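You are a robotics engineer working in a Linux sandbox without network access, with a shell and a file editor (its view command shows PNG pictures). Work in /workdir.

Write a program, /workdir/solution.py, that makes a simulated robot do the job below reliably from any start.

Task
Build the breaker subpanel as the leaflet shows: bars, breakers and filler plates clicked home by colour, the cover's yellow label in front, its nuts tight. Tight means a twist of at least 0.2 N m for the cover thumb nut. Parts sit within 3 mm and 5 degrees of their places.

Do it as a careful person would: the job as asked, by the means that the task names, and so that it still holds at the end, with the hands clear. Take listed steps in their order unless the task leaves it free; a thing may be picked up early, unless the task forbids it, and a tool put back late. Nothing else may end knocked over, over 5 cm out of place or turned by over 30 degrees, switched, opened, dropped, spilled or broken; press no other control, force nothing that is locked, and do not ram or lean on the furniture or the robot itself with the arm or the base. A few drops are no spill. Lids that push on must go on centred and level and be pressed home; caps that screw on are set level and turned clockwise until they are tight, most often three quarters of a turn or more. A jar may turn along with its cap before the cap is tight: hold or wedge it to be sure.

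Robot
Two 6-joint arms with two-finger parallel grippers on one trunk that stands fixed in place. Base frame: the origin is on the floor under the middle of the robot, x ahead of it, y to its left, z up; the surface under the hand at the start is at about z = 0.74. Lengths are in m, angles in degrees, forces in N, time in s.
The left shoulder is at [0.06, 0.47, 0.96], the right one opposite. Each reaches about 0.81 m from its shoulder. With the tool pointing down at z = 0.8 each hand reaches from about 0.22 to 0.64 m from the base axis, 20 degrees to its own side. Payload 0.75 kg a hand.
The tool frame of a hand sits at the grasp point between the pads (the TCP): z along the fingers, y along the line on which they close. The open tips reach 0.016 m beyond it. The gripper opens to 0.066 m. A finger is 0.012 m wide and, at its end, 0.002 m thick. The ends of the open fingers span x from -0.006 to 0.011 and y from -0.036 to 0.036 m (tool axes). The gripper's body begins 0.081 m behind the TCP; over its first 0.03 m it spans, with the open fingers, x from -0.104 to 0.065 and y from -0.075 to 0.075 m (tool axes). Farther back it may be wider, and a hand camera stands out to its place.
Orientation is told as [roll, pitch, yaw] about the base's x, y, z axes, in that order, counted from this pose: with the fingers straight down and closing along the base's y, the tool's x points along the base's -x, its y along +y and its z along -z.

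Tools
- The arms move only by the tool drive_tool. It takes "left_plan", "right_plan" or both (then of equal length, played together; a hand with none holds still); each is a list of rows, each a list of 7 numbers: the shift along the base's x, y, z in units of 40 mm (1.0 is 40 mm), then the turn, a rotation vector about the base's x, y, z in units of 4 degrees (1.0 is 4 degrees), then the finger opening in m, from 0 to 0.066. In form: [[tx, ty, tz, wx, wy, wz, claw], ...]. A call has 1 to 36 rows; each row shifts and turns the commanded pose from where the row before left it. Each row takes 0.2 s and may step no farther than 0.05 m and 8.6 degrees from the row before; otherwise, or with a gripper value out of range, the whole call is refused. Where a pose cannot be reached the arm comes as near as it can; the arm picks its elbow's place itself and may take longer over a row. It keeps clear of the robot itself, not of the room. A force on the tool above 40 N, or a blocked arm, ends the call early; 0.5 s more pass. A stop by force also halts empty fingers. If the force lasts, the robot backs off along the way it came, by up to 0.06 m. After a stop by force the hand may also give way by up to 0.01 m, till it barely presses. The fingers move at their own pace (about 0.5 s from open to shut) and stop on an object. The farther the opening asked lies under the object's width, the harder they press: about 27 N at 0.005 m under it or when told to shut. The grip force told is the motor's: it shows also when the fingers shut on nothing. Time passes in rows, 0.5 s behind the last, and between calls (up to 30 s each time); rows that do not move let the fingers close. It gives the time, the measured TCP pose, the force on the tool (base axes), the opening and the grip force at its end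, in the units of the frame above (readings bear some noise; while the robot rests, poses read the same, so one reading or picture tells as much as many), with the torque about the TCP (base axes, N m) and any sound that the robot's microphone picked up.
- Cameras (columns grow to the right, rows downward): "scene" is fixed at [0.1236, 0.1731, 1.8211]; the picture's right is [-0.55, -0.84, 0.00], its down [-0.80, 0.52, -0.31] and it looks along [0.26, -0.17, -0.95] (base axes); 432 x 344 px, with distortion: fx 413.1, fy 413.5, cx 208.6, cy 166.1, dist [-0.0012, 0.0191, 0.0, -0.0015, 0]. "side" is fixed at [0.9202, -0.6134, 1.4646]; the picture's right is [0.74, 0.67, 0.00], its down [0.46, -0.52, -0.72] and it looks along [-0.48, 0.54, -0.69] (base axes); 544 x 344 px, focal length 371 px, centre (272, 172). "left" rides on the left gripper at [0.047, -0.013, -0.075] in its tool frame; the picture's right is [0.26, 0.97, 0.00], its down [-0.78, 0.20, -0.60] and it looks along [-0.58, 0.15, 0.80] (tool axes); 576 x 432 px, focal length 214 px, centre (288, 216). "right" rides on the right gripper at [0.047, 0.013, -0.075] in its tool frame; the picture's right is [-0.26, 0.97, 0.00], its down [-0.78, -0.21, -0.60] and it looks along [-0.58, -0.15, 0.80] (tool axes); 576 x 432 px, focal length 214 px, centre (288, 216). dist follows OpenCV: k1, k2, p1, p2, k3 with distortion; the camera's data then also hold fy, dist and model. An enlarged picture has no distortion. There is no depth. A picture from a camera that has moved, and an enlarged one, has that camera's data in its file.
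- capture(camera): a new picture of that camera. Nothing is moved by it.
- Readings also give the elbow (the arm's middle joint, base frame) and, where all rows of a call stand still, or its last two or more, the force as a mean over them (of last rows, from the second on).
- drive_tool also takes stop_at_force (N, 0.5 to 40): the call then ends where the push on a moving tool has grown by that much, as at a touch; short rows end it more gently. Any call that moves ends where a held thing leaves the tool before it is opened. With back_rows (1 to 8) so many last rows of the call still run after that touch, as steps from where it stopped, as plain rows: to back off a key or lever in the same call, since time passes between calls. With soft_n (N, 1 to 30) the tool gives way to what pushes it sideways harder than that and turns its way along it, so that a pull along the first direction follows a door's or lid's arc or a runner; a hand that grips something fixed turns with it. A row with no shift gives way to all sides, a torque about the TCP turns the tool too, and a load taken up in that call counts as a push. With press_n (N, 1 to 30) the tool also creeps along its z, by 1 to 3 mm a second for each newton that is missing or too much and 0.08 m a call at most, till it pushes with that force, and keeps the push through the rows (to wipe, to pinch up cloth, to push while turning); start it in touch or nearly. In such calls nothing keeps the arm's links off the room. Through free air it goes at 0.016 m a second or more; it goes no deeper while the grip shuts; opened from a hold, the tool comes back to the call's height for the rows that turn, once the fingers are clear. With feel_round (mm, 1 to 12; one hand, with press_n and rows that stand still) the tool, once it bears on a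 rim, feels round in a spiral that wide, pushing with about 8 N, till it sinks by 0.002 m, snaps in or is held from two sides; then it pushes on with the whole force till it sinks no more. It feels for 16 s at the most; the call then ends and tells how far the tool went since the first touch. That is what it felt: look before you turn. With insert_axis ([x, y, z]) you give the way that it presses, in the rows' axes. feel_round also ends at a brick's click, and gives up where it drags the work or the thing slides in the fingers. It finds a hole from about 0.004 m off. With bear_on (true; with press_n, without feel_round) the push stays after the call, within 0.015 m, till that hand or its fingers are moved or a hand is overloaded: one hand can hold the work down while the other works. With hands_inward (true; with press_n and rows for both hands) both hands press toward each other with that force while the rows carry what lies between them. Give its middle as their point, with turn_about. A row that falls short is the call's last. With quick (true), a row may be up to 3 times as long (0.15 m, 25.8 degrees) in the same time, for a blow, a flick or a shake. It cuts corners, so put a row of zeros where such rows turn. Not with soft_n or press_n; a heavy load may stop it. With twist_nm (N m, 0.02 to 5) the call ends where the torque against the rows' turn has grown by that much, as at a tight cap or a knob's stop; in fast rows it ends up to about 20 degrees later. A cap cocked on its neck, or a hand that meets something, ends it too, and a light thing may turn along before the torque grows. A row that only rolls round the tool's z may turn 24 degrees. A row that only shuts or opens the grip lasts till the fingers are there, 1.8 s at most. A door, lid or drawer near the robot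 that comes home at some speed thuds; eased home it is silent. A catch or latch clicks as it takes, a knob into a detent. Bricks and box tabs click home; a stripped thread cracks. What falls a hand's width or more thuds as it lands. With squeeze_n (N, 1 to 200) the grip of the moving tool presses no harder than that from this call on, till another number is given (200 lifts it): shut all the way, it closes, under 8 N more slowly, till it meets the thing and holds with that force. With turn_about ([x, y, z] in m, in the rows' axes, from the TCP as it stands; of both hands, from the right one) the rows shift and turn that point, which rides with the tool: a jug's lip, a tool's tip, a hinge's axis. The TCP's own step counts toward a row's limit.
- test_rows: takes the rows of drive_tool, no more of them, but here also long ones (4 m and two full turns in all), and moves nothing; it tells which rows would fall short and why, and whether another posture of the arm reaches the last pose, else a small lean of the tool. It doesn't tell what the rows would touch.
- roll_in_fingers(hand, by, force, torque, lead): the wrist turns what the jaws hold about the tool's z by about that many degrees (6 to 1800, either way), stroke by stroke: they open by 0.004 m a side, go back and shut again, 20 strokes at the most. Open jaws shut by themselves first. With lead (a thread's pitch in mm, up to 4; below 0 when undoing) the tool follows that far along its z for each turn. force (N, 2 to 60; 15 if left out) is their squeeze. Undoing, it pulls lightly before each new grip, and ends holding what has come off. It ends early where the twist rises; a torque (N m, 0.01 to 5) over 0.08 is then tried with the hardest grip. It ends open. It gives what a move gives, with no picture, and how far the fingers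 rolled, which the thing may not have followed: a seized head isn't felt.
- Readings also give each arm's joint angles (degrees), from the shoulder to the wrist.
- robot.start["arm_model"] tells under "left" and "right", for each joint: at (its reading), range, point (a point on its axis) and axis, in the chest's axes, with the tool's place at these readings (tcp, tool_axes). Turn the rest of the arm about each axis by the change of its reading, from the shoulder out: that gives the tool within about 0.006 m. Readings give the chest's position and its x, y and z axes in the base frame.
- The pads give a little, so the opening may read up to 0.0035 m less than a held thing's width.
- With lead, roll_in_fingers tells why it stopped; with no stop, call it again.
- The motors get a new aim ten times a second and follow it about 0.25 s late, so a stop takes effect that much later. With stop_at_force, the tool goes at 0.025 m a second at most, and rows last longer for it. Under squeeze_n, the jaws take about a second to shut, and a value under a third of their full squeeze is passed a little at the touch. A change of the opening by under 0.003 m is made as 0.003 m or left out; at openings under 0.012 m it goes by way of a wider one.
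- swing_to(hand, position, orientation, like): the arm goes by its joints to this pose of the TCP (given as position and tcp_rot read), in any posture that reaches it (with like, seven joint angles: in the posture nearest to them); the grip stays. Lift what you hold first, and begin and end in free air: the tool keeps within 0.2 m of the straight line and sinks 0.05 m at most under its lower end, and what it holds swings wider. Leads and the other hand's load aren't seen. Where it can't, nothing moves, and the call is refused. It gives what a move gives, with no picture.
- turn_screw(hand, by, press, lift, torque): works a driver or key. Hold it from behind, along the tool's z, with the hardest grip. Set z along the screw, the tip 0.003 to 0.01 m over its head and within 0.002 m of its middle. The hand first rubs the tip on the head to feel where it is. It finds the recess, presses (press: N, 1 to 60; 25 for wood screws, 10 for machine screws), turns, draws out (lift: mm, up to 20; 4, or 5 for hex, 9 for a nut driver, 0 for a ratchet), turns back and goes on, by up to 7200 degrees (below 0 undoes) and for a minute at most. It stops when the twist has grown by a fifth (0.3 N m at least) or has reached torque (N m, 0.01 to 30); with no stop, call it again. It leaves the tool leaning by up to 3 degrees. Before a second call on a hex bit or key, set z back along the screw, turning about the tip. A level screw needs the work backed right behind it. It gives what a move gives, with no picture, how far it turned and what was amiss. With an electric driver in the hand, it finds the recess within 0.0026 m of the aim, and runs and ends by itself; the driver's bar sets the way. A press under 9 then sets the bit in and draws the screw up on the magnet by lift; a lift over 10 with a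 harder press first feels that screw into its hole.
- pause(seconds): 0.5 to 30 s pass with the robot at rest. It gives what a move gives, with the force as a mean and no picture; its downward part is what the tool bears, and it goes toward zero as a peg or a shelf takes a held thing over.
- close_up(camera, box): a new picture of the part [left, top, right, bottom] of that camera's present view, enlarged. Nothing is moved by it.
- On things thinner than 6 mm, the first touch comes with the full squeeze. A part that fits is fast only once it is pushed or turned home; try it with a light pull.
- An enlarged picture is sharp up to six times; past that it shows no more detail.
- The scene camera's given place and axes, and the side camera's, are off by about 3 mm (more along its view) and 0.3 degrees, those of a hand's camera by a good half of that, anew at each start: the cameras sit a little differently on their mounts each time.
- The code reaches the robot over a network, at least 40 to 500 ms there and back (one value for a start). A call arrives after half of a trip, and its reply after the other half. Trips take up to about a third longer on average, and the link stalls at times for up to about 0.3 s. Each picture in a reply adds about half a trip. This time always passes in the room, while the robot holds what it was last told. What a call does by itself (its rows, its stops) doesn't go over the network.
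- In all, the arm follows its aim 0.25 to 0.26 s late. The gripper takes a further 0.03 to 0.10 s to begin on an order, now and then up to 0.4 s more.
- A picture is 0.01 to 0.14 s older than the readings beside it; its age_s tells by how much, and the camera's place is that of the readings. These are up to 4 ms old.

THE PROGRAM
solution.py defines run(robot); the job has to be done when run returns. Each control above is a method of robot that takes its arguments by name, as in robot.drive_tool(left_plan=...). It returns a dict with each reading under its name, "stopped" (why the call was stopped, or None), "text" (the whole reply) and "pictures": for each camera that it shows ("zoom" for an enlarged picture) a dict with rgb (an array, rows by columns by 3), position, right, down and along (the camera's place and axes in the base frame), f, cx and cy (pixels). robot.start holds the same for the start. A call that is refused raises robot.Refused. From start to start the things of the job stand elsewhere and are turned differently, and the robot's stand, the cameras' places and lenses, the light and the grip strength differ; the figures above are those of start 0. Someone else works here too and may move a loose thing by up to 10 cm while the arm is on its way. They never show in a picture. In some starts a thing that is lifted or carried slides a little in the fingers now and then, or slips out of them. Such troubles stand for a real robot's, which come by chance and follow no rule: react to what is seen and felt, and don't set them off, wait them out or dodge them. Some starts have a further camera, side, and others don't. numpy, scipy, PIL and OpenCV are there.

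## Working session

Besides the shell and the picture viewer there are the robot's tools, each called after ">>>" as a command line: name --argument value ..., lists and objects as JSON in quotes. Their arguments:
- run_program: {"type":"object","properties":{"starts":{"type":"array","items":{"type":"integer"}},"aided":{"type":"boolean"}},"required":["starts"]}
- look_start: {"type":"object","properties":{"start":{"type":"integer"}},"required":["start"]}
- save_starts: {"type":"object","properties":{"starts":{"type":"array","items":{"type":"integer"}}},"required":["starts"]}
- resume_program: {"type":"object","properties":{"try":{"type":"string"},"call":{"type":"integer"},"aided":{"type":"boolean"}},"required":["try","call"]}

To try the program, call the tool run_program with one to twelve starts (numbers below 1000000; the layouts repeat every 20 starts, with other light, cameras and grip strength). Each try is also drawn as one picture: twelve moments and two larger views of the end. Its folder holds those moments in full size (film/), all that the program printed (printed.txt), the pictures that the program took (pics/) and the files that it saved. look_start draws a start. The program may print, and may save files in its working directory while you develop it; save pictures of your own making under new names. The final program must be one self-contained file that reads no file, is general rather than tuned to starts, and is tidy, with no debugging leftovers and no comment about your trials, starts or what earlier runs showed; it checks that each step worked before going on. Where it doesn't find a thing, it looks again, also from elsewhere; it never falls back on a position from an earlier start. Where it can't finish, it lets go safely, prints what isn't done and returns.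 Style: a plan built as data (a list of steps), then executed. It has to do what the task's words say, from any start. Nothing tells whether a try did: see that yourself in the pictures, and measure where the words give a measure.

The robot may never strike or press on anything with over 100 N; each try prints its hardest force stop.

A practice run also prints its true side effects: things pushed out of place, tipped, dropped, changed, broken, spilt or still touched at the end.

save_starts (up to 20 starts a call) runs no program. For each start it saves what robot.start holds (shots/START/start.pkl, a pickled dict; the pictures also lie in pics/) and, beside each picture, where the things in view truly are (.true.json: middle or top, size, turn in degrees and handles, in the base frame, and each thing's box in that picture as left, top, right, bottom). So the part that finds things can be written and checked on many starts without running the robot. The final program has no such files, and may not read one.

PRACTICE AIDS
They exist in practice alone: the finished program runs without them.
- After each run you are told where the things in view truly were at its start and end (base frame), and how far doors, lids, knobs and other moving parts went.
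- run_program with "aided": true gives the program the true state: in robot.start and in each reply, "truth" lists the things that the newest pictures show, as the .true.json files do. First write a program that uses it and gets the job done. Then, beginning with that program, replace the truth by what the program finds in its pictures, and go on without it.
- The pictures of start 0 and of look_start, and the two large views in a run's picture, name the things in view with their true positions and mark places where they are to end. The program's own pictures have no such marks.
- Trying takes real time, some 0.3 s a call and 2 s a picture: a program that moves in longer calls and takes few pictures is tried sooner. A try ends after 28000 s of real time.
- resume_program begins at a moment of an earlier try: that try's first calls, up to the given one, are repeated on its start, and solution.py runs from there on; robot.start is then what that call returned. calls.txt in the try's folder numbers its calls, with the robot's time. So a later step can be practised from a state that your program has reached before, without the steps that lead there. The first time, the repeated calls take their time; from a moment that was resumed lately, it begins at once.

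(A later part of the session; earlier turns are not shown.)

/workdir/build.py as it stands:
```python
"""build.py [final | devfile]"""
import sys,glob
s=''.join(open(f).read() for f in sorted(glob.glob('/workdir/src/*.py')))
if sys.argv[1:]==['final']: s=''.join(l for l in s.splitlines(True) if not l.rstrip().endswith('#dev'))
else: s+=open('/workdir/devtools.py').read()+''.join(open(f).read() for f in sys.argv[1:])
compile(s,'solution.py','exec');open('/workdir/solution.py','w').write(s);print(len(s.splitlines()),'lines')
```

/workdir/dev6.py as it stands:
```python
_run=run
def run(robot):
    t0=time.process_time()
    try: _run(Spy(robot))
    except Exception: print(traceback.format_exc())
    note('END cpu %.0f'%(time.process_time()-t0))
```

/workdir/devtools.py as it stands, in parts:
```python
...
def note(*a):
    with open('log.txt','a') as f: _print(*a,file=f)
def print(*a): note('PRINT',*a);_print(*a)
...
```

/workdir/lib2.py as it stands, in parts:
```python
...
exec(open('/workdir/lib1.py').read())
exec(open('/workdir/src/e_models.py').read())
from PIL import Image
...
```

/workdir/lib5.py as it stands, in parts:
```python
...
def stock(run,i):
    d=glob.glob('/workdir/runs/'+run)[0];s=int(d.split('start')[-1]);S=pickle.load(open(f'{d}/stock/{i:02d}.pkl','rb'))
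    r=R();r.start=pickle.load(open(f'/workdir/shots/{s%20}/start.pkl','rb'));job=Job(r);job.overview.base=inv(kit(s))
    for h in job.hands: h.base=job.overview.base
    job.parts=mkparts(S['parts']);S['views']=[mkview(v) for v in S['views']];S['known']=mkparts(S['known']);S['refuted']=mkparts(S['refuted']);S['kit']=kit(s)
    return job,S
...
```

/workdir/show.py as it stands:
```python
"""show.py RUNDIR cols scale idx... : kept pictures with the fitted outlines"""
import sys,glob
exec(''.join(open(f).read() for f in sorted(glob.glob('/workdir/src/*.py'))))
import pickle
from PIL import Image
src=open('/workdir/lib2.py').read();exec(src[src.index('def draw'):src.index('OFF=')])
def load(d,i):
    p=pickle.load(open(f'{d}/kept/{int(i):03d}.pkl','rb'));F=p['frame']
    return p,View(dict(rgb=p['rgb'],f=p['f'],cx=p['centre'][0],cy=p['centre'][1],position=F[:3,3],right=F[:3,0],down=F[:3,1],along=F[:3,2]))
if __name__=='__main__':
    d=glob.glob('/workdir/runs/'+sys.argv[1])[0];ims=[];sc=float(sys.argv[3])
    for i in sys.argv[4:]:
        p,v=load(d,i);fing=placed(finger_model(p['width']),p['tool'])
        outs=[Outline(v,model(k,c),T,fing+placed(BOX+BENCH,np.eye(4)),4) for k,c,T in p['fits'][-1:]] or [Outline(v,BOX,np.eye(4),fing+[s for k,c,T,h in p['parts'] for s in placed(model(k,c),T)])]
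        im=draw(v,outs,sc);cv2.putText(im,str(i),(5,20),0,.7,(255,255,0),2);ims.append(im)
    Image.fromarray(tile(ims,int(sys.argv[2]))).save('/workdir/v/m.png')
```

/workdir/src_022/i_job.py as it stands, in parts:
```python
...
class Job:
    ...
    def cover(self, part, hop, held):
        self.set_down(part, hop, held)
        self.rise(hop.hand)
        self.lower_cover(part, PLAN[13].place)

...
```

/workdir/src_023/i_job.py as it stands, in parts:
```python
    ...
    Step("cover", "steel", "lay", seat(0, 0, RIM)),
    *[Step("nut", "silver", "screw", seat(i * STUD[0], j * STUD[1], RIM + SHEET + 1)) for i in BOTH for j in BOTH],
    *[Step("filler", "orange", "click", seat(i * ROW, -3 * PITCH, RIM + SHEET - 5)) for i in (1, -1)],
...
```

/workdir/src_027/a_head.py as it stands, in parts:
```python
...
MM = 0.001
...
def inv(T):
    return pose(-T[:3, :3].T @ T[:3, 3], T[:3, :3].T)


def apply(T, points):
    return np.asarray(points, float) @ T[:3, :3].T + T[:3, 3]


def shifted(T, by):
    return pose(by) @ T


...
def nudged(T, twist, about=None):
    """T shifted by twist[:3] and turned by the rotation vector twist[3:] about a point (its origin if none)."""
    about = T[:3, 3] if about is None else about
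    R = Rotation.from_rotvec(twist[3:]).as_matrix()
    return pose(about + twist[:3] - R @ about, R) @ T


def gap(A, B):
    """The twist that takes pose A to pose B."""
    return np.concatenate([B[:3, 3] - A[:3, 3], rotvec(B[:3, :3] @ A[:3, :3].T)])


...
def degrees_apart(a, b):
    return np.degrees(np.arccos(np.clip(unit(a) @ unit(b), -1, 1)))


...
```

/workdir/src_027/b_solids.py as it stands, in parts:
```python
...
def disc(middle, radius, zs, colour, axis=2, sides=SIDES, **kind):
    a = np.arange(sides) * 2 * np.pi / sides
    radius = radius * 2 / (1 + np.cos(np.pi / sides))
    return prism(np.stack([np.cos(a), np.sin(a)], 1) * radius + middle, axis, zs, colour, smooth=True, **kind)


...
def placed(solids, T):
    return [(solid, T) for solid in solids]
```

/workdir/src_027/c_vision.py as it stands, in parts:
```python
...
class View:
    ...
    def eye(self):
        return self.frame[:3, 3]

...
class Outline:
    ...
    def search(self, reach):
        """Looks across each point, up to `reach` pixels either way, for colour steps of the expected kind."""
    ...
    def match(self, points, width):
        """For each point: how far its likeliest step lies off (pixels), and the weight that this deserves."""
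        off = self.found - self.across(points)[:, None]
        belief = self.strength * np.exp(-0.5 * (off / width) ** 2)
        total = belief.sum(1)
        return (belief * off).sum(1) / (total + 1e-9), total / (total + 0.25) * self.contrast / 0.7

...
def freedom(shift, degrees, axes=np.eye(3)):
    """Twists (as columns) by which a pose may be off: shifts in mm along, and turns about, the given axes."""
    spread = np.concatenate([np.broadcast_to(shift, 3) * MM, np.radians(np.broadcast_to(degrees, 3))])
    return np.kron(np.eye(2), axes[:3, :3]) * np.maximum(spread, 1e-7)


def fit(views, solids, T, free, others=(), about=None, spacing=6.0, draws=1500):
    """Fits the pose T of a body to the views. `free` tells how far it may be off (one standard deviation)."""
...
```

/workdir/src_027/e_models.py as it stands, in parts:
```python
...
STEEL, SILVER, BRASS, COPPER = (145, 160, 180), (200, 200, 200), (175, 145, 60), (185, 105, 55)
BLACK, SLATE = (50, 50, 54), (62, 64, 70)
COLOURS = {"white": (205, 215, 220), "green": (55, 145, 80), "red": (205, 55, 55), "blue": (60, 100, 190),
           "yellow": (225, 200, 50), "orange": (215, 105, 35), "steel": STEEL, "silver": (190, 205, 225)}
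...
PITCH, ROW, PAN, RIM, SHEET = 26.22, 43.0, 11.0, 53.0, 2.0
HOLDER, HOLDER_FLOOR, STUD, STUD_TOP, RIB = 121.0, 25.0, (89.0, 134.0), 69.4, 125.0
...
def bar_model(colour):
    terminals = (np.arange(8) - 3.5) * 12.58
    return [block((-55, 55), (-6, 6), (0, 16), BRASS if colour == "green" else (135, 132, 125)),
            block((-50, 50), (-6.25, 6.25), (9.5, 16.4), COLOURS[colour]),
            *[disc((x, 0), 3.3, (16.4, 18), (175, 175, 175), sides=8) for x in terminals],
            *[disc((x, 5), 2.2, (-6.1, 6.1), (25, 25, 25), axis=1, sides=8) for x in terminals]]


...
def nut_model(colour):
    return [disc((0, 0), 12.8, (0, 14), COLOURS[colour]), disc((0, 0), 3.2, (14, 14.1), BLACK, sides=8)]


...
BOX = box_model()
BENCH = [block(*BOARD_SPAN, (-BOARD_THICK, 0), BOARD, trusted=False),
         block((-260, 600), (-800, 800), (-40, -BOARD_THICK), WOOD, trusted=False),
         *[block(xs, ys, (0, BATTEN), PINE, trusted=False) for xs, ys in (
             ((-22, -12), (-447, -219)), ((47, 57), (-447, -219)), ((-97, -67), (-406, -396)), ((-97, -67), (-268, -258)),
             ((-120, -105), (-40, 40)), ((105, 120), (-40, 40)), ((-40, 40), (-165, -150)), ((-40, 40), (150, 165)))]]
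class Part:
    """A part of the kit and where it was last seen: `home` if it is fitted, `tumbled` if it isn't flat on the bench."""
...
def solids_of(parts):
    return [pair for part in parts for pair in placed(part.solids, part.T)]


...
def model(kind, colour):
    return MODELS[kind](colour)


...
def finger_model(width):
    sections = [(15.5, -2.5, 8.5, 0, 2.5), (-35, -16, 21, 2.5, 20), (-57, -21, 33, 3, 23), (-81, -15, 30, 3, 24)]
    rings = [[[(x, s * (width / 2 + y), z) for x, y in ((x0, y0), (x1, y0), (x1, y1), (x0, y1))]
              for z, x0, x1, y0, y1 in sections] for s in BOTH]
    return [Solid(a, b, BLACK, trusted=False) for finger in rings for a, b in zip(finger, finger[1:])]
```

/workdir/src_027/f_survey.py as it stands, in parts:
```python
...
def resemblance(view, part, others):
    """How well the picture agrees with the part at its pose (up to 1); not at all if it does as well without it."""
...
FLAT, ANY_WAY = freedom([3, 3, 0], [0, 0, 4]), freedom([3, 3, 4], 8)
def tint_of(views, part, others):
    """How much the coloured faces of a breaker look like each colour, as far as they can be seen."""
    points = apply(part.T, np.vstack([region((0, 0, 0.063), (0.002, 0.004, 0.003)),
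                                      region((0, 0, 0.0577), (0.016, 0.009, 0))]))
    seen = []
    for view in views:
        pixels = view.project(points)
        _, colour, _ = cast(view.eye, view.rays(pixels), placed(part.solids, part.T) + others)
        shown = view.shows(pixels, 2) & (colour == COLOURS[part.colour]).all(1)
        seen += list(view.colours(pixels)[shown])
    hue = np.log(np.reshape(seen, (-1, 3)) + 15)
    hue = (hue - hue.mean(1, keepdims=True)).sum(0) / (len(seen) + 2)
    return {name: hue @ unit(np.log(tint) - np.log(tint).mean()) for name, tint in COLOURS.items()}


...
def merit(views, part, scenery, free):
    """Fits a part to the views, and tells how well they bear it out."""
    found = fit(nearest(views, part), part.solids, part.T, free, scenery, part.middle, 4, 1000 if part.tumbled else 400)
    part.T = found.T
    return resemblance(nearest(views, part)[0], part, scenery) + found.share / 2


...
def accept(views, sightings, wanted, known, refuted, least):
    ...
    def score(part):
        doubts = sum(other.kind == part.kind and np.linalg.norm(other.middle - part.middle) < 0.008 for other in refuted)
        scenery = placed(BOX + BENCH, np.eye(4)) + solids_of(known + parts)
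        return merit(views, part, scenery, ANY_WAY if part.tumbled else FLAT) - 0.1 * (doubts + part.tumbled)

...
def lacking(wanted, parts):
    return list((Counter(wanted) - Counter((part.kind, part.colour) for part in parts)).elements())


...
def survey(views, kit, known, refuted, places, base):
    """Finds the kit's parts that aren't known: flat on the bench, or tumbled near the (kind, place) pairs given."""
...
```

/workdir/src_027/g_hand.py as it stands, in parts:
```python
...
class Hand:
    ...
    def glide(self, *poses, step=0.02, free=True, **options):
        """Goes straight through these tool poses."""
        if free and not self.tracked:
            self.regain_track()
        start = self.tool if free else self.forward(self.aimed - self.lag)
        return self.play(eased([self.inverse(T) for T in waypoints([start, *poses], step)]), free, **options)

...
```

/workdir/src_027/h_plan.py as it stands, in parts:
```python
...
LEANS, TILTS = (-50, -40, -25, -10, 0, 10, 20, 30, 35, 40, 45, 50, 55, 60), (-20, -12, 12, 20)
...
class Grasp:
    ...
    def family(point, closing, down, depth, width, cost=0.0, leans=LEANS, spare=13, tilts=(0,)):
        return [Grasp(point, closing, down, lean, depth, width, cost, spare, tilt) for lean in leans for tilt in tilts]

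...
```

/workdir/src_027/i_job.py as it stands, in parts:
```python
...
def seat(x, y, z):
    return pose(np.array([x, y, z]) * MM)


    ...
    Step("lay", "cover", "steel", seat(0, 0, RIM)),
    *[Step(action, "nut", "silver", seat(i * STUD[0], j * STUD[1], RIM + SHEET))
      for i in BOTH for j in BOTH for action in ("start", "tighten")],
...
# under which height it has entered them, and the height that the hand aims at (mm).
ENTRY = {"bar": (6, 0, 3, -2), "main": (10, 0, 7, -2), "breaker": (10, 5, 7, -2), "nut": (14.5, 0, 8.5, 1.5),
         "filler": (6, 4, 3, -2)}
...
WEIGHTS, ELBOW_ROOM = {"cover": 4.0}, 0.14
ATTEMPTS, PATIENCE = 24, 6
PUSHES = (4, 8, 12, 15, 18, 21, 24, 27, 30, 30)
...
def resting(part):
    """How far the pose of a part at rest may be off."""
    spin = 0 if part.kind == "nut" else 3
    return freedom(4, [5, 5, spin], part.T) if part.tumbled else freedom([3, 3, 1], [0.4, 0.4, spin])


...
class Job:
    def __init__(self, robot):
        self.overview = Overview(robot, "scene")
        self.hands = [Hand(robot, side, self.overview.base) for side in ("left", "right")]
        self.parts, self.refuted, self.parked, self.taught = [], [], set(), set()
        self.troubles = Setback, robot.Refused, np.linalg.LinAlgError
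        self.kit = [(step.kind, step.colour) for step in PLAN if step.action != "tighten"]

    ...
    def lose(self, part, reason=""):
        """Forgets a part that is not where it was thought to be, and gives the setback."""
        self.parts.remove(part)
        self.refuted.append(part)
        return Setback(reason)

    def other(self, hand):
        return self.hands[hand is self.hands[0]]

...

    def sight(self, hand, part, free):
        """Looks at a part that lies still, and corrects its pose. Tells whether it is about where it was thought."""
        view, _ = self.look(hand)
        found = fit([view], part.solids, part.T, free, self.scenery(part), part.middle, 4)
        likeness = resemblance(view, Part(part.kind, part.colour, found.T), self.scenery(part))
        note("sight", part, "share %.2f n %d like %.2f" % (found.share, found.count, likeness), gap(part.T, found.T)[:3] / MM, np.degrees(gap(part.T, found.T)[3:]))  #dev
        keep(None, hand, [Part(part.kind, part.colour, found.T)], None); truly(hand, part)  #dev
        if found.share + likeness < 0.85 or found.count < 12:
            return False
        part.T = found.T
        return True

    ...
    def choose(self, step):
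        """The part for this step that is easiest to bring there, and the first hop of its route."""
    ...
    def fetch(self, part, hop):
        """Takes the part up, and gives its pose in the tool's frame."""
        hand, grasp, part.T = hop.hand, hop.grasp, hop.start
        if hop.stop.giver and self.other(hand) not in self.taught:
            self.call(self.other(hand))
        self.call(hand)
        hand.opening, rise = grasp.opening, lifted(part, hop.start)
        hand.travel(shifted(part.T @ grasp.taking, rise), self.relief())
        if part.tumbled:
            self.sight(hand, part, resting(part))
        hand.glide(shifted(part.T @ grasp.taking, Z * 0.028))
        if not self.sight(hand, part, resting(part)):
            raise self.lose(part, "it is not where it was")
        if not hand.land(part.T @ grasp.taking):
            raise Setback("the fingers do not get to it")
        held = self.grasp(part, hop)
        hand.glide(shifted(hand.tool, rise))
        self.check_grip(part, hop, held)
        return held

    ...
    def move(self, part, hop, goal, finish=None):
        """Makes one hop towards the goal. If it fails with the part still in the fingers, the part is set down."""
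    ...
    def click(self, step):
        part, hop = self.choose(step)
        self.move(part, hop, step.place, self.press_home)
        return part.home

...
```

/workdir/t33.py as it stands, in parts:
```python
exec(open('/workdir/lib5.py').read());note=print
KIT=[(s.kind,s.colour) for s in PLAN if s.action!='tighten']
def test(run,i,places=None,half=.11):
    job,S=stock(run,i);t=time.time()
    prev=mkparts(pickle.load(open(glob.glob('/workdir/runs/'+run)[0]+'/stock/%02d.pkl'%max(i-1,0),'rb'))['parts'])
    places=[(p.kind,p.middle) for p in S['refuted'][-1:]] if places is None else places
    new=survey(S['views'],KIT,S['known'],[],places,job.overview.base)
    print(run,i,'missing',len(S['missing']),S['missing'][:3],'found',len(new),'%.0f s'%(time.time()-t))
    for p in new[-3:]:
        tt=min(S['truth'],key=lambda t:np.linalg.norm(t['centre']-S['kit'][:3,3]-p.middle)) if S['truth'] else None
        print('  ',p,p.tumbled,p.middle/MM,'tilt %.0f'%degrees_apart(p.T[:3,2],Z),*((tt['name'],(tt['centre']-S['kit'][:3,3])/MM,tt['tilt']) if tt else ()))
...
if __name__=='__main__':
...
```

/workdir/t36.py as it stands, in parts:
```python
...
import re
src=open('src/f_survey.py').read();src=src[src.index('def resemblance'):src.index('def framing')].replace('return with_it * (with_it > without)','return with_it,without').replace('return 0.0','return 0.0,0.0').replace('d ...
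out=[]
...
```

```bash
cd /workdir; cat src/h_plan.py
```

```text
# ---------------------------------------------------------------- grasps, and routes from one grasp to the next

REACH, FULL_REACH, CARRY = 0.596, 0.603, 0.092
HOP_COST, SQUEEZED_IN = 9.0, 20.0
LEANS, TILTS = (-50, -40, -25, -10, 0, 10, 20, 30, 35, 40, 45, 50, 55, 60), (-20, -12, 12, 20)


@cache
def gripper_points(opening):
    """Points on the gripper in the tool's frame: on the fingers' ends, and on the rest."""
    def shell(corners, steps):
        low, high = corners.reshape(2, 4, 3)
        rings = low + np.linspace(0, 1, steps[0])[:, None, None] * (high - low)
        shares = np.linspace(0, 1, steps[1], endpoint=False)[:, None, None, None]
        return (rings + shares * (np.roll(rings, -1, 1) - rings)).reshape(-1, 3)
    fingers = np.vstack([shell(solid.corners, (11, 4) if k % 3 == 0 else (3, 4)) for k, solid in enumerate(finger_model(opening))])
    body = [block((-28, 32), (-76, 76), (-111, -81), BLACK), block((32, 66), (-28, 28), (-97, -70), BLACK),
            block((-105, -28), (-27, 27), (-150, -100), BLACK), block((-30, 45), (-35, 35), (-215, -111), BLACK)]
    ends = fingers[:, 2] > -0.02
    return fingers[ends], np.vstack([fingers[~ends], *[shell(solid.corners, (2, 7)) for solid in body]])


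class Relief:
    """The height of everything on the bench, millimetre by millimetre, widened by margins of some millimetres."""
    CORNER, SHAPE, MARGINS = np.array([-0.6, -0.8]), (1000, 1600), (0, 2, 4, 8)

    def __init__(self, parts, base):
        heights = np.full(self.SHAPE, -BOARD_THICK * MM, np.float32)
        stand = block((-300, 205), (-620, 620), (0, 835), BLACK)
        leaflet = block((190, 400), (-400, 400), (0, 260), BLACK)
        pairs = placed([*BOX, *BENCH, leaflet], np.eye(4)) + solids_of(p for p in parts if not p.tumbled) + [(stand, base)]
        for corners in sorted((apply(T, solid.corners) for solid, T in pairs), key=lambda c: c[:, 2].max()):
            cv2.fillConvexPoly(heights, cv2.convexHull(self.cells(corners)[:, ::-1].copy()), float(corners[:, 2].max()))
        for part in (part for part in parts if part.tumbled):
            cells, eye = self.cells(apply(part.T, part.corners)), part.middle * [1, 1, 0] + 10 * Z
            cells = np.stack(np.meshgrid(*map(np.arange, cells.min(0), cells.max(0))), -1).reshape(-1, 2)
            depth = cast(eye, np.insert(cells * MM + self.CORNER, 2, 0, axis=1) - eye, placed(part.solids, part.T))[0]
            heights[tuple(cells.T)] = np.maximum(heights[tuple(cells.T)], 10 - 10 * depth)
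        self.heights = {m: cv2.dilate(heights, cv2.getStructuringElement(cv2.MORPH_ELLIPSE, (2 * m + 1,) * 2))
                        for m in self.MARGINS}

    def cells(self, points):
        return np.rint((points[:, :2] - self.CORNER) / MM).astype(np.int32)

    def under(self, points, margin=0):
        return self.heights[margin][tuple(np.clip(self.cells(points), 0, np.array(self.SHAPE) - 1).T)]

    def room(self, points, margin=0):
        return (points[:, 2] - self.under(points, margin)).min()

    def crowding(self, T, opening):
        """The cost of having the gripper here: none with room to spare, infinite if it would touch something."""
        ends, rest = [apply(T, points) for points in gripper_points(opening)]
        if self.room(ends, 2) < 0.5 * MM or self.room(rest, 4) < 4 * MM:
            return np.inf
        return 1.5 * (self.room(ends, 4) < 0.5 * MM) + 1.5 * (self.room(rest, 8) < 8 * MM)


class Grasp:
    """A tool pose in a part's frame: the tips lie `depth` past a point, closing along one axis and leaning about it.

    Next to a wall the hand may take the part with a sideways `tilt`; the part then turns square to the pads.
    """

    def __init__(self, point, closing, down, lean, depth, width, cost, spare, tilt=0):
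        self.T, self.taking = [pose(np.array(point) * MM, np.stack([np.cross(closing, down), closing, down], 1)
                                    @ turn(X, angle) @ turn(Y, -lean)) @ pose(Z * depth * MM - TIP) for angle in (0, tilt)]
        self.point, self.cost, self.tilt = point, cost + abs(tilt), abs(tilt)
        self.width, self.opening, self.release = width, min(width + spare, WIDEST), width + 6


@cache
def grasps(kind):
    def family(point, closing, down, depth, width, cost=0.0, leans=LEANS, spare=13, tilts=(0,)):
        return [Grasp(point, closing, down, lean, depth, width, cost, spare, tilt) for lean in leans for tilt in tilts]

    def both_ways(point, closing, *rest, **more):
        return family(point, closing, *rest, **more) + family(point, -closing, *rest, **more)

    erecting = (-70, -60, -50, -45, -40, -30, 30, 40, 45, 50, 60, 70)
    if kind == "breaker":
        across = [g for s in BOTH for angle, width in ((14, 13.4), (34, 14.3))
                  for g in family((0, 0, 66), turn(Z, angle * s) @ Y, -Z, 4, width, 5, LEANS[7:])]
        return (family((0, 0, 66), Y, -Z, 4, 12) + across + family((0, 0, 52.5), X, -Z, 4, 43.4, 1, erecting + (0, 15))
                + [g for s in BOTH for g in both_ways((13 * s, 3, 29), Z, -Y, 5, 57.6, 4, leans=(0, 25))])
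    if kind == "main":
        return (family((0, 0, 66), Y, -Z, 4, 38.1) + family((0, 0, 52.5), X, -Z, 4, 43.4, 1, erecting + (0, 15))
                + [g for s in BOTH for g in both_ways((13 * s, 15, 29), Z, -Y, 5, 57.6, 4, leans=(0, 25))])
    if kind == "bar":
        return (family((0, 0, 10.5), Y, -Z, 1, 12.3) + [g for s in BOTH for g in family((30 * s, 0, 10.5), Y, -Z, 1, 12.3, 6, (0,), 8)]
                + [g for x in (-35, 0, 35) for g in both_ways((x, 0, 8), Z, -Y, 1, 16.3, 0, (-20, 0, 20), 9)]
                + family((0, 0, 10.5), Y, -Z, 1, 12.3, 0, (-20, 0, 20), 8, TILTS)
                + both_ways((0, 0, 8), Z, -Y, 1, 16.3, 0, (-20, 0, 20), 8, TILTS))
    if kind == "nut":
        return family((0, 0, 10), Y, -Z, 4, 25.6, leans=LEANS[4:])
    if kind == "filler":
        return family((0, 0, 26.3), Y, -Z, 4, 11.8) + family((0, 0, 26), X, -Z, 4, 31.4, 3)
    if kind == "cover":
        return both_ways((0, 0, 1), X, -Z, 6, 39.2, spare=9)
    return family((0, 0, 12), Y, -Z, 4, 11.7)


@cache
def rescue_grasps(kind, colour):
    """All ways to pinch a block of a part by two of its faces, for parts that lie where the usual grasps fail."""
    part, found = Part(kind, colour, np.eye(4)), []
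    for solid, closing in product(part.solids, np.eye(3)):
        middle, size = solid.corners.mean(0) / MM, np.ptp(solid.corners, axis=0) / MM
        if size.min() > 7 and size @ closing < WIDEST - 8:
            reach = np.maximum(size / 2 - 6, 0) * (1 - closing) * (size > 20) * (kind != "nut")
            for point, lean in product({tuple(middle + reach * way) for way in product((-1, 0, 1), repeat=3)}, range(0, 360, 15)):
                cost = np.linalg.norm(point - part.middle / MM) / 5
                ways = [Grasp(point, closing * s, np.roll(closing, 1), s * lean, 0, size @ closing, cost, 9, tilt)
                        for s in BOTH for tilt in (0, *TILTS)]
                points = apply(ways[0].T, np.vstack(gripper_points(ways[0].width + 2)))
                if not any(other.holds(points).any() for other in part.solids):
                    found += ways
    return found


def strain(hand, T, reach=REACH):
    """How awkward a tool pose is for the arm: infinite if it can't take it."""
    stretch = hand.stretch(T)
    if stretch > reach or T[2, 2] > -0.3:
        return np.inf
    q, limits = hand.inverse(T), hand.chain.limits
    spare = np.degrees(np.minimum(q - limits[:, 0], limits[:, 1] - q)).min()
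    if spare < 2.3 or q[4] < 0.3:
        return np.inf
    return np.sum(np.square([max(stretch - 0.55, 0) / 0.02, max(8 - spare, 0) / 4, degrees_apart(T[:3, 2], -Z) / 29,
                             q[3] / 1.6, q[5] / 2.5]))


def lifted(part, T, least=0.04):
    """How far a part at this pose must rise to pass over everything."""
    return Z * max(CARRY - apply(T, part.corners)[:, 2].min(), least)


class Stop:
    """A pose that a part passes on its route: on the bench, or in the air between a `giver` and the other hand."""

    def __init__(self, part, T, relief, cost=0.0, giver=None):
        self.part, self.T, self.relief, self.cost, self.giver = part, T, relief, cost, giver
        self.rise, self.middle, self.known = lifted(part, T), Part(part.kind, part.colour, T).middle, {}

    def suits(self, hand, grasp, putting):
        """Parts go into the box held by the middle. A bar is given by one end from its side, and taken from its top."""
        if not self.giver:
            return not (putting and grasp.point[0] and over_box(self.middle))
        if putting:
            return hand is self.giver and grasp.T[1, 2] < -0.9 and abs(grasp.point[0]) > 0
        return hand is not self.giver and grasp.T[2, 2] < -0.97 and grasp.point[0] == 0

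    def best(self, hand, grasp, putting):
        """The cost of holding the part here with this grasp, and the best of its equal poses for that."""
        key = hand, grasp, putting
            self.known[key] = np.inf, None
            for S in symmetries(self.part.kind) if self.suits(*key) else ():
                tool = self.T @ S @ (grasp.T if putting else grasp.taking)
                cost = strain(hand, tool)
                if cost < self.known[key][0] and strain(hand, shifted(tool, self.rise), FULL_REACH) < np.inf:
                    cost += self.cost + max(self.relief.crowding(tool, grasp.release if putting else grasp.opening),
                                            min(self.relief.crowding(tool, grasp.width + 2), SQUEEZED_IN))
                    if cost < self.known[key][0]:
                        self.known[key] = cost, self.T @ S


# One hand takes the part at one pose and puts it at another, which is one of the equal poses of a stop.
Hop = namedtuple("Hop", "hand grasp start end stop")


def free_stops(part, relief):
    """Poses on free stretches of the board, between the arms and near the part, for setting it down on the way."""
    spots = []
    for x in (-0.19, -0.175, -0.16, -0.145, -0.12, -0.06, 0.0):
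        for y in np.arange(-0.44, 0.37, 0.04):
            stops = []
            for rest, period in rests(part.kind, part.colour)[:1 if part.upright else 2]:
                corners = apply(rest, part.corners)
                low, high = corners.min(0), corners.max(0)
                foot = np.stack(np.meshgrid(*np.linspace(low, high, 9).T[:2], 0), -1).reshape(-1, 3) - (low + high) / 2
                for yaw in range(0, period, 30):
                    spot = pose((x, y, 0), turn(Z, yaw))
                    free = relief.under(apply(spot, foot), 8).max() < MM
                    if free and relief.under(apply(spot, foot * 0.6)).min() > -MM:
                        T = spot @ shifted(rest, -(low + high) / 2 * [1, 1, 0])
                        stops.append(Stop(part, T, relief, 3 * np.linalg.norm(spot[:2, 3] - part.middle[:2])))
            if stops:
                spots.append((np.array([x, y]), stops))
    chosen = []
    for centre, count in (((-0.17, 0.0), 10), (part.middle[:2], 18)):
        for place, stops in sorted(spots, key=lambda spot: np.linalg.norm(spot[0] - centre)):
            if len(chosen) < count and all(np.linalg.norm(place - other) > 0.029 for other, _ in chosen):
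                chosen.append((place, stops))
    return [stop for _, stops in chosen for stop in stops]


def meetings(part, hands, relief):
    """Poses in front of the box at which a lying bar, rolled half way up, can pass from hand to hand."""
    return [Stop(part, pose((-0.17, y, 0.11), turn(Z, facing + yaw) @ turn(X, 45)), relief, 0, giver)
            for giver, facing in zip(hands, (0, 180)) for y in (-0.08, 0, 0.08) for yaw in (-25, 0, 25)
            if part.kind == "bar" and not part.upright]


def turned(nut, yaw):
    return pose(nut.T[:3, 3], turn(Z, yaw))


def stroke(hand, nut, relief):
    """How well this hand turns the nut, with the grasp and the run of headings (clockwise) that serve best."""
    runs = [(-np.inf, None, [])]
    for grasp in grasps("nut"):
        run, last = [], None
        for yaw in np.arange(720, 0, -7.5):
            T = turned(nut, yaw) @ grasp.T
            q = hand.inverse(T)
            able = strain(hand, T) + relief.crowding(T, grasp.opening) < np.inf
            run = run + [yaw] if able and run and np.abs(q - last).max() < 0.5 else [yaw] * int(able)
            last = q
            if len(run) > 2:
                runs.append((min(len(run) * 7.5, 240) - degrees_apart(T[:3, 2], -Z), grasp, run))
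    worth, grasp, run = max(runs, key=lambda way: way[0] + len(way[2]) / 1000)
    spare = max(len(run) - 33, 0) // 2
    return worth, hand, grasp, run[spare:len(run) - spare]


def route(start, ends, hands, most, more_grasps=()):
    """The cost of the cheapest route of at most so many hops from a stop to one of the ends, and its first hop."""
    part, relief = start.part, start.relief
    options = [(hand, grasp) for hand in hands for grasp in (*grasps(part.kind), *more_grasps)]
    reached, stops, best = [(0.0, start, None)], None, (np.inf, None)
    for hops in range(1, most + 1):
        holding = []
        for hand, grasp in options:
            cost, T, first = min(((sum_ + stop.best(hand, grasp, False)[0], stop.best(hand, grasp, False)[1], first)
                                  for sum_, stop, first in reached), key=lambda way: way[0], default=(np.inf, None, None))
            if cost < np.inf:
                holding.append((cost + HOP_COST + grasp.cost + hand.shunned[grasp], hand, grasp, T, first))
        for (cost, hand, grasp, T, first), end in product(sorted(holding, key=lambda way: way[0]), ends):
            more, there = end.best(hand, grasp, True) if cost < best[0] else (np.inf, None)
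            if cost + 2 * more < best[0]:
                best = cost + 2 * more, first or Hop(hand, grasp, T, there, end)
        if hops == most or not holding or best[0] < min(way[0] for way in holding) + HOP_COST + 8:
            break
        stops, reached = stops or free_stops(part, relief) + meetings(part, hands, relief), []
        for stop in stops:
            cost, hand, grasp, T, first = min(holding, key=lambda way: way[0] + stop.best(way[1], way[2], True)[0])
            more, there = stop.best(hand, grasp, True)
            if more < np.inf:
                reached.append((cost + more, stop, first or Hop(hand, grasp, T, there, stop)))
    return best
```

```bash
cd /workdir; cat > st6.py <<'E'
import glob,re,sys,collections,numpy as np
R=[]
for d in sorted(sum((glob.glob('runs/'+p) for p in sys.argv[1:]),[])):
    for l in open(d+'/log.txt'):
        if l.startswith('STROKE'): a=l.split();cur=dict(d=d[-3:],hand=a[1],stroke=float(a[2]),lean=a[4],n=0,z=[],t=[]);R.append(cur)
        if l.startswith('wind 0.15'): cur['n']+=1
        elif l.startswith('wind'): cur['t'].append(l.split()[1][:3]+l.split()[2][0])
        if l.startswith('nut at'): cur['z'].append(float(l.strip('\n]').split()[-1]))
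for c in R: print(c['d'],c['hand'],c['stroke'],c['lean'],c['n'],'turns %.1f..%.1f'%((c['n']-1)*c['stroke']/360,c['n']*c['stroke']/360),'max',int(1.3*6/(c['stroke']/360))+1,c['z'],*c['t'])
E
python3 st6.py '027*'
```

```text
201 right 247.5 0 9 turns 5.5..6.2 max 12 [5.0, 0.7] 0.6T 0.6T 0.6T 0.2F
201 left 247.5 0 9 turns 5.5..6.2 max 12 [5.0, 0.7] 0.6T 0.6T 0.6T 0.2F
201 right 67.5 45 33 turns 6.0..6.2 max 42 [6.2, 0.2] 0.6T 0.6T 0.6T 0.2F
201 left 75.0 45 30 turns 6.0..6.2 max 38 [6.2, 0.4] 0.6T 0.6T 0.6T 0.2F
202 right 240.0 0 10 turns 6.0..6.7 max 12 [4.8, 0.1] 0.6T 0.6T 0.6T 0.2F
202 left 247.5 0 9 turns 5.5..6.2 max 12 [4.6, 0.5] 0.6T 0.6T 0.6T 0.2F
202 right 82.5 45 27 turns 6.0..6.2 max 35 [5.7, -0.1] 0.6T 0.6T 0.6T 0.2F
202 left 127.5 40 17 turns 5.7..6.0 max 23 [5.6, 0.3] 0.6T 0.6T 0.6T 0.2F
206 right 240.0 0 10 turns 6.0..6.7 max 12 [5.2, 0.2] 0.6T 0.6T 0.6T 0.2F
206 left 247.5 0 9 turns 5.5..6.2 max 12 [5.1, 0.3] 0.6T 0.6T 0.6T 0.2F
206 right 142.5 30 16 turns 5.9..6.3 max 20 [5.7, -0.0] 0.6T 0.6T 0.6T 0.2F
206 left 127.5 20 18 turns 6.0..6.4 max 23 [5.9, 0.1] 0.6T 0.6T 0.6T 0.2F
207 right 240.0 0 10 turns 6.0..6.7 max 12 [4.4, 1.0] 0.6T 0.6T 0.6T 0.2F
207 left 247.5 0 9 turns 5.5..6.2 max 12 [5.2, 0.6] 0.6T 0.6T 0.6T 0.2F
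207 right 82.5 40 27 turns 6.0..6.2 max 35 [6.7, 0.1] 0.6T 0.6T 0.6T 0.2F
207 left 127.5 35 18 turns 6.0..6.4 max 23 [6.5, 0.4] 0.6T 0.6T 0.6T 0.2F
208 right 247.5 0 10 turns 6.2..6.9 max 12 [4.5, 0.5] 0.6T 0.6T 0.6T 0.2F
208 left 247.5 0 9 turns 5.5..6.2 max 12 [5.0, 0.7] 0.6T 0.6T 0.6T 0.2F
208 right 82.5 45 27 turns 6.0..6.2 max 35 [6.3, 0.2] 0.6T 0.6T 0.6T 0.2F
208 left 240.0 10 10 turns 6.0..6.7 max 12 [5.7, 0.6] 0.6T 0.6T 0.6T 0.2F
209 right 247.5 0 9 turns 5.5..6.2 max 12 [5.0, 0.3] 0.6T 0.6T 0.6T 0.2F
209 left 247.5 0 9 turns 5.5..6.2 max 12 [5.4, 0.0] 0.6T 0.6T 0.6T 0.2F
209 right 150.0 20 15 turns 5.8..6.2 max 19 [5.4, 0.5] 0.6T 0.6T 0.6T 0.2F
209 left 120.0 40 19 turns 6.0..6.3 max 24 [5.9, 0.1] 0.6T 0.6T 0.6T 0.2T 0.2F
210 right 247.5 0 9 turns 5.5..6.2 max 12 [4.5, 0.4] 0.6T 0.6T 0.6T 0.2F
210 left 247.5 0 10 turns 6.2..6.9 max 12 [5.1, 0.4] 0.6T 0.6T 0.6T 0.2F
210 right 120.0 40 18 turns 5.7..6.0 max 24 [5.6, 0.5] 0.6T 0.6T 0.6T 0.2F
210 left 180.0 10 13 turns 6.0..6.5 max 16 [5.9, 0.2] 0.6T 0.6T 0.6T 0.2F
212 right 247.5 0 10 turns 6.2..6.9 max 12 [4.9, 0.2] 0.6T 0.6T 0.6T 0.2F
212 left 247.5 0 9 turns 5.5..6.2 max 12 [5.0, 0.4] 0.6T 0.6T 0.6T 0.2F
212 right 142.5 30 16 turns 5.9..6.3 max 20 [5.4, 0.2] 0.6T 0.6T 0.6T 0.2F
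212 left 135.0 20 17 turns 6.0..6.4 max 21 [6.3, 0.2] 0.6T 0.6T 0.6T 0.2F
214 right 247.5 0 9 turns 5.5..6.2 max 12 [4.6, 0.5] 0.6T 0.6T 0.6T 0.2F
214 left 247.5 0 9 turns 5.5..6.2 max 12 [4.8, 0.7] 0.6T 0.6T 0.6T 0.2F
214 right 142.5 10 16 turns 5.9..6.3 max 20 [6.2, 0.4] 0.6T 0.6T 0.6T 0.2F
214 left 120.0 40 18 turns 5.7..6.0 max 24 [6.2, 0.3] 0.6T 0.6T 0.6T 0.2F
215 right 157.5 10 14 turns 5.7..6.1 max 18 [5.4, 0.2] 0.6T 0.6T 0.6T 0.2F
215 left 247.5 0 9 turns 5.5..6.2 max 12 [4.9, -0.0] 0.6T 0.6T 0.6T 0.2F
215 right 45.0 45 49 turns 6.0..6.1 max 63 [5.5, -0.3] 0.6T 0.6T 0.6T 0.2F
215 left 135.0 30 17 turns 6.0..6.4 max 21 [5.1, 0.1] 0.6T 0.6T 0.6T 0.2F
219 right 247.5 0 9 turns 5.5..6.2 max 12 [4.8, 0.9] 0.6T 0.6T 0.6T 0.2F
219 left 247.5 0 9 turns 5.5..6.2 max 12 [5.1, 0.5] 0.6T 0.6T 0.6T 0.2F
219 right 60.0 45 37 turns 6.0..6.2 max 47 [6.7, 0.4] 0.6T 0.6T 0.6T 0.2F
219 left 67.5 45 33 turns 6.0..6.2 max 42 [6.6, 0.4] 0.6T 0.6T 0.6T 0.2F
```

```bash
cd /workdir; for d in runs/027*; do echo -n "$(basename $d | cut -c10-) "; grep "RESULT steel" $d/log.txt | cut -c19- | tr '\n' ' ' | sed 's/  */ /g'; echo -n " || ";  grep "RESULT orange" $d/log.txt | cut -c21- | sed 's/\] .*/]/' | tr '\n' ' '; grep -A12 "HOP orange" $d/log.txt | grep lowered | sed 's/\] .*/]/' | tr '\n' ' '; echo; done
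```

```text
201  [-0.7 -0.7 0.2] [-0.1 0.0 -0.0] [-0.4 -1.1 -0.4] [0.1 0.1 0.3]  ||  [-0.8 -0.7 -0.5]  [-0.3 -0.4 -1.2] lowered [ 0.0 -0.2 -0.1] lowered [ 0.7 -0.4 -0.4] 
202  [-0.7 0.0 -0.2] [-0.5 -0.1 -0.2] [-0.6 0.1 -0.4] [0.0 0.1 0.0]  ||  [-2.0 -0.7  0.2]  [-1.0  0.2 -0.8] lowered [-0.4 -0.2  0.5] lowered [-0.5  0.2 -0.1] 
205  || 
206  [-0.1 -0.3 -0.5] [-0.1 0.2 0.1] [ 0.3 -0.5 -1.3] [-0.4 -0.2 0.0]  ||  [-0.3 -0.5 -0.7]  [-0.5 -1.3  0.3] lowered [0.1 0.0 0.2] 
207  [-0.9 -1.0 0.0] [-0.3 -0.3 -0.2] [-0.7 -1.3 -0.6] [-0.1 -0.2 -0.0]  ||  [-1.3 -1.9 -0.4]  [-0.8 -0.5 -1.6] lowered [-1.6 -1.1  1.5] lowered [-0.6 -0.0 -0.4] 
208  [-0.6 -0.6 -1.1] [ 0.5 -0.4 0.0] [-0.6 -0.9 -0.2] [0.1 0.2 0.1]  ||  [ 0.4 -0.4 -1.1]  [-0.5 -0.5 -0.8] lowered [-0.3 -0.5 -0.5] 
209  [ 0.2 -0.2 0.5] [-0.3 -0.0 -0.7] [ 0.7 -0.1 -1.3] [-0.4 -0.1 -0.6]  ||  [-0.5 -1.0 -0.3]  [-0.3  0.0 -0.8] lowered [-0.1  0.7  0.3] 
210  [-0.8 -0.4 -0.1] [-0.3 -0.1 -0.4] [-0.5 -0.0 -0.8] [ 0.2 -0.2 -0.0]  ||  [-1.0 -0.5 -0.6]  [ 0.3 -0.0 -1.6] lowered [-0.4  0.5  0.0] lowered [0.2 0.9 0.6] 
212  [ 0.1 -0.3 -1.0] [ 0.3 -0.3 0.0] [ 0.1 -0.2 -1.2] [-0.3 -0.3 -0.3]  ||  [-0.5 -0.4 -1.0]  [-0.2  0.0 -0.6] lowered [ 0.1  0.0 -0.1] lowered [0.1 0.4 0.3] 
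214  [-0.4 -1.0 -1.1] [-0.5 -1.2 -0.2] [-0.8 -0.5 -1.7] [-0.4 -0.2 -0.1]  ||  [-0.2 -0.5 -1.5]  [-0.8 -0.3 -1.2] lowered [-0.4  0.1 -0.5] 
215  [ 0.6 0.6 -0.6] [0.2 0.1 0.2] [ 0.9 0.8 -0.0] [0.2 0.2 0.5]  ||  [ 0.3  0.3 -0.8]  [-0.2  0.2  0.5] lowered [0.9 0.3 0.8] lowered [0.3 0.8 1.0] 
219  [-0.4 -0.8 -0.1] [-0.1 0.1 -0.3] [-0.6 -1.3 -0.3] [ 0.2 -0.1 0.1]  ||  [-1.6 -1.2  0.4]  [-0.6 -0.6 -1.4] 
```

```bash
cd /workdir; python3 - <<'E'
def sub(f,a,b):
    s=open(f).read();assert s.count(a)==1,(f,a,s.count(a));open(f,'w').write(s.replace(a,b))
sub('src/e_models.py','''    return [disc((0, 0), 12.8, (0, 14), COLOURS[colour]), disc((0, 0), 3.2, (14, 14.1), BLACK, sides=8)]''',
'''    return [disc((0, 0), 12.58, (4, 14), COLOURS[colour]), disc((0, 0), 7, (0, 4), COLOURS[colour]),
            disc((0, 0), 3, (14, 14.1), BLACK, sides=8)]''')
sub('src/e_models.py','''BRASS if colour == "green" else (135, 132, 125)),''','''BRASS if colour == "green" else TIN),''')
sub('src/e_models.py','''(16.4, 18), (175, 175, 175), sides=8)''','''(16.4, 18), (158, 155, 153), sides=8)''')
sub('src/e_models.py','''disc((x, 5), 2.2, (-6.1, 6.1)''','''disc((x, 5), 2.1, (-6.1, 6.1)''')
sub('src/e_models.py','''BLACK, SLATE = (50, 50, 54), (62, 64, 70)''','''TIN, BLACK, SLATE = (170, 156, 145), (50, 50, 54), (62, 64, 70)''')
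sub('src/h_plan.py','''family((0, 0, 10), Y, -Z, 4, 25.6, leans=LEANS[4:])''','''family((0, 0, 9), Y, -Z, 4, 25.4, leans=LEANS[4:])''')
sub('src/f_survey.py','''        doubts = sum(other.kind == part.kind and np.linalg.norm(other.middle - part.middle) < 0.008 for other in refuted)
''','''        doubts = sum(other.kind == part.kind and np.linalg.norm(other.middle - part.middle) < 0.015
                     and degrees_apart(other.T[:3, 2], part.T[:3, 2]) < 30 for other in refuted)
''')
f='src/i_job.py'
sub(f,'seat(i * STUD[0], j * STUD[1], RIM + SHEET))','seat(i * STUD[0], j * STUD[1], RIM + SHEET + 1))')
sub(f,'"nut": (14.5, 0, 8.5, 1.5)','"nut": (14, 0, 8.3, 1)')
sub(f,'ATTEMPTS, PATIENCE = 24, 6','ATTEMPTS, PATIENCE = 30, 10')
sub(f,'def sight(self, hand, part, free):','def sight(self, hand, part, free, least=0.85):')
sub(f,'if found.share + likeness < 0.85 or','if found.share + likeness < least or')
sub(f,'''        if not self.sight(hand, part, resting(part)):
            raise self.lose(part, "it is not where it was")''','''        if not self.sight(hand, part, resting(part), 1.2):
            raise self.lose(part, "it is not as it seemed")''')
sub(f,'''        seen = []
        for hand in held:
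            hand.glide(shifted(hand.tool, Z * 0.04))
            seen.append(self.sight(hand, cover, freedom(2, 1)))
            note("RESULT", cover, gap(goal, cover.T)[:3] / MM, np.degrees(gap(goal, cover.T)[3:]))  #dev
        if any(seen) and np.abs(apply(cover.T, cover.corners) - apply(goal, cover.corners)).max() < 5 * MM:
            cover.home, cover.tumbled, cover.T = True, False, goal
''','''        seen = []
        for hand in held:
            hand.glide(shifted(hand.tool, Z * 0.04))
            if self.sight(hand, cover, freedom(2, 1)):
                seen.append(gap(goal, cover.T))
            note("RESULT", cover, gap(goal, cover.T)[:3] / MM, np.degrees(gap(goal, cover.T)[3:]))  #dev
        if seen and np.abs(apply(cover.T, cover.corners) - apply(goal, cover.corners)).max() < 5 * MM:
            cover.home, cover.tumbled, cover.T = True, False, nudged(goal, np.mean(seen, 0) * [1, 1, 0, 0, 0, 1])
            self.cover_play = cover.T @ inv(goal)
''')
sub(f,'''        part, hop = self.choose(step)
        self.move(part, hop, step.place, self.press_home)''','''        step = step._replace(place=self.cover_play @ step.place)
        part, hop = self.choose(step)
        self.move(part, hop, step.place, self.press_home)''')
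sub(f,'''        self.troubles = Setback''','''        self.cover_play = np.eye(4)  # how the cover lies off its place; the fillers go by it
        self.troubles = Setback''')
E
(python3 t43.py | tail -4) > o1.txt & cat > t49.py <<'E'
exec(open("/workdir/t48.py").read().rsplit("if __name__",1)[0])
out=dict(stud=[],board=[],hand=[])
for k,p,v,end,lean,name in P:
    _,_,T=p['fits'][-1];fing=placed(finger_model(p['width']),p['tool'])
    scen=placed(BOX+BENCH,np.eye(4))+fing+[s for kk,cc,Tp,h in p['parts'] if np.linalg.norm(Tp[:3,3]-T[:3,3])>.01 for s in placed(model(kk,cc),Tp)]
    n=Part('nut','silver',T);f=fit([v],n.solids,T,freedom(2,[2,2,0]),scen,n.middle,4);n.T=f.T
    out[k].append((f.share,resemblance(v,n,scen),f.count))
for k,r in out.items():
    r=np.array(r);print(k,'share',np.percentile(r[:,0],[0,5,50]).round(2).tolist(),'like',np.percentile(r[:,1],[0,5,50]).round(2).tolist(),'sum',np.percentile(r[:,:2].sum(1),[0,5,50]).round(2).tolist(),'count',r[:,2].min())
E
python3 t49.py; wait; cat o1.txt
```

```text
stud share [0.47, 0.6, 0.76] like [0.39, 0.45, 0.76] sum [0.98, 1.0, 1.49] count 14.43036567317114
board share [0.81, 0.86, 0.93] like [0.64, 0.73, 0.79] sum [1.53, 1.6, 1.72] count 32.87114359157532
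hand share [0.45, 0.54, 0.76] like [0.0, 0.24, 0.59] sum [0.59, 0.93, 1.3] count 14.7488489546558
white U 21 true min 1.12 mean 1.30 wrong max 1.03 margin min 0.30 mean 0.41
white L 15 true min 1.11 mean 1.26 wrong max 1.09 margin min 0.02 mean 0.36
green U 27 true min 1.13 mean 1.25 wrong max 0.72 margin min 0.52 mean 0.65
green L 9 true min 1.20 mean 1.23 wrong max 0.77 margin min 0.46 mean 0.51
```

```bash
cd /workdir; cat > t50.py <<'E'
exec(open('/workdir/t33.py').read().split("if __name__")[0])
import os
for d in sorted(sum((glob.glob('/workdir/runs/'+p) for p in sys.argv[2:]),[]))[int(sys.argv[1])::2]:
    run=os.path.basename(d);job,S=stock(run,0);t=time.time()
    new=survey(S['views'],KIT,[],[],[],job.overview.base)
    odd=[(str(p),(p.middle/MM).round()) for p in new if not any(str(p)==str(q) and p.upright==q.upright and np.linalg.norm(p.middle-q.middle)<.003 for q in job.parts)]
    scen=placed(BOX+BENCH,np.eye(4))
    m=[(round(merit(S['views'],p,scen+solids_of(q for q in new if q is not p),FLAT),2),p.kind) for p in new]
    print(run,len(new),lacking(KIT,new),odd,sorted(m)[:3],'nut',min(x for x in m if x[1]=='nut')[0],'%.0f s'%(time.time()-t))
E
python3 t50.py 0 '027*' '026*' > o1.txt & python3 t50.py 1 '027*' '026*'; wait; cat o1.txt
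```

```text
   accept green breaker  1.04 [ 51.5 232.6  12.3] tilt 90
026_start122 20 [] [] [(np.float64(1.04), 'breaker'), (np.float64(1.17), 'breaker'), (np.float64(1.2), 'breaker')] nut 1.29 26 s
026_start125 20 [] [] [(np.float64(1.15), 'breaker'), (np.float64(1.18), 'main'), (np.float64(1.22), 'breaker')] nut 1.3 25 s
   accept green breaker  1.02 [ 57.8 244.1  12.3] tilt 90
026_start128 20 [] [] [(np.float64(1.02), 'breaker'), (np.float64(1.19), 'breaker'), (np.float64(1.23), 'breaker')] nut 1.26 27 s
026_start131 20 [] [] [(np.float64(1.18), 'filler'), (np.float64(1.18), 'filler'), (np.float64(1.22), 'breaker')] nut 1.3 25 s
026_start135 20 [] [] [(np.float64(1.14), 'filler'), (np.float64(1.16), 'filler'), (np.float64(1.17), 'breaker')] nut 1.28 26 s
026_start138 20 [] [] [(np.float64(1.17), 'breaker'), (np.float64(1.21), 'breaker'), (np.float64(1.22), 'breaker')] nut 1.29 25 s
   accept green breaker  1.01 [ 51.6 232.7  12.3] tilt 90
027_start202 20 [] [] [(np.float64(1.01), 'breaker'), (np.float64(1.16), 'main'), (np.float64(1.18), 'bar')] nut 1.27 27 s
027_start206 20 [] [] [(np.float64(1.16), 'breaker'), (np.float64(1.21), 'bar'), (np.float64(1.21), 'breaker')] nut 1.25 24 s
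   accept green breaker  1.07 [ 57.8 244.2  12.3] tilt 90
027_start208 20 [] [] [(np.float64(1.07), 'breaker'), (np.float64(1.21), 'breaker'), (np.float64(1.23), 'breaker')] nut 1.26 27 s
027_start210 20 [] [] [(np.float64(1.15), 'main'), (np.float64(1.17), 'breaker'), (np.float64(1.19), 'breaker')] nut 1.26 25 s
027_start214 20 [] [] [(np.float64(1.1), 'breaker'), (np.float64(1.13), 'main'), (np.float64(1.17), 'breaker')] nut 1.29 24 s
027_start219 20 [] [] [(np.float64(1.12), 'breaker'), (np.float64(1.13), 'breaker'), (np.float64(1.21), 'breaker')] nut 1.26 25 s
026_start121 20 [] [] [(np.float64(1.12), 'breaker'), (np.float64(1.16), 'breaker'), (np.float64(1.18), 'breaker')] nut 1.26 25 s
026_start123 20 [] [] [(np.float64(1.19), 'breaker'), (np.float64(1.23), 'breaker'), (np.float64(1.23), 'filler')] nut 1.31 25 s
026_start126 20 [] [] [(np.float64(1.16), 'breaker'), (np.float64(1.22), 'bar'), (np.float64(1.23), 'breaker')] nut 1.28 26 s
026_start129 20 [] [] [(np.float64(1.11), 'breaker'), (np.float64(1.12), 'bar'), (np.float64(1.12), 'main')] nut 1.31 26 s
026_start134 20 [] [] [(np.float64(1.13), 'breaker'), (np.float64(1.15), 'filler'), (np.float64(1.17), 'breaker')] nut 1.29 25 s
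026_start137 20 [] [] [(np.float64(1.21), 'filler'), (np.float64(1.24), 'breaker'), (np.float64(1.24), 'breaker')] nut 1.3 26 s
027_start201 20 [] [] [(np.float64(1.17), 'breaker'), (np.float64(1.21), 'breaker'), (np.float64(1.23), 'breaker')] nut 1.26 25 s
027_start205 20 [] [('white bar', array([-187.0,   98.0,    6.0]))] [(np.float64(1.1), 'bar'), (np.float64(1.16), 'breaker'), (np.float64(1.18), 'breaker')] nut 1.3 26 s
027_start207 20 [] [] [(np.float64(1.19), 'breaker'), (np.float64(1.21), 'breaker'), (np.float64(1.23), 'bar')] nut 1.26 24 s
027_start209 20 [] [] [(np.float64(1.21), 'breaker'), (np.float64(1.21), 'main'), (np.float64(1.23), 'breaker')] nut 1.28 24 s
027_start212 20 [] [] [(np.float64(1.17), 'breaker'), (np.float64(1.2), 'filler'), (np.float64(1.22), 'bar')] nut 1.25 25 s
027_start215 20 [] [] [(np.float64(1.19), 'filler'), (np.float64(1.25), 'breaker'), (np.float64(1.26), 'filler')] nut 1.28 24 s
```

```bash
cd /workdir; cat > t51.py <<'E'
exec(open("/workdir/t46.py").read().rsplit("if __name__",1)[0])
import collections
out=collections.defaultdict(list)
for d in sorted(glob.glob('/workdir/runs/02[67]*')):
    L=[l for l in open(d+'/log.txt').read().split('\n') if not l.startswith(('   look','      short','      TRUE'))];pic=None
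    for j,l in enumerate(L):
        m=re.search(r'\[pic (\d+)',l)
        if m: pic=int(m[1])
        if re.match('sight \w+ bar',l) and L[j+1].startswith(('land','taker')):
            p,v=load(d,pic);k,c,T=p['fits'][-1];fing=placed(finger_model(p['width']),p['tool'])
            scen=placed(BOX+BENCH,np.eye(4))+fing+[s for kk,cc,Tp,h in p['parts'] if (kk,cc)!=(k,c) for s in placed(model(kk,cc),Tp)]
            n=Part(k,c,T);f=fit([v],n.solids,T,freedom([3,3,1],[.4,.4,3]),scen,n.middle,4);n.T=f.T
            out[c,d.endswith('205'),L[j+1][:4]].append(f.share+resemblance(v,n,scen))
for k,r in out.items(): print(k,len(r),np.sort(r).round(2).tolist()[:3],max(r))
E
python3 t51.py 2>/dev/null; python3 build.py dev6.py; cp -r src src_028
```

```text
('white', False, 'land') 35 [1.52, 1.55, 1.56] 1.810547767666332
('white', False, 'take') 8 [1.28, 1.38, 1.39] 1.6417436590074894
('green', False, 'land') 27 [1.36, 1.4, 1.42] 1.6978485091317492
('green', False, 'take') 5 [1.38, 1.4, 1.47] 1.5548095685253276
('white', True, 'land') 6 [0.96, 0.97, 1.03] 1.2623094204708525
2050 lines
```

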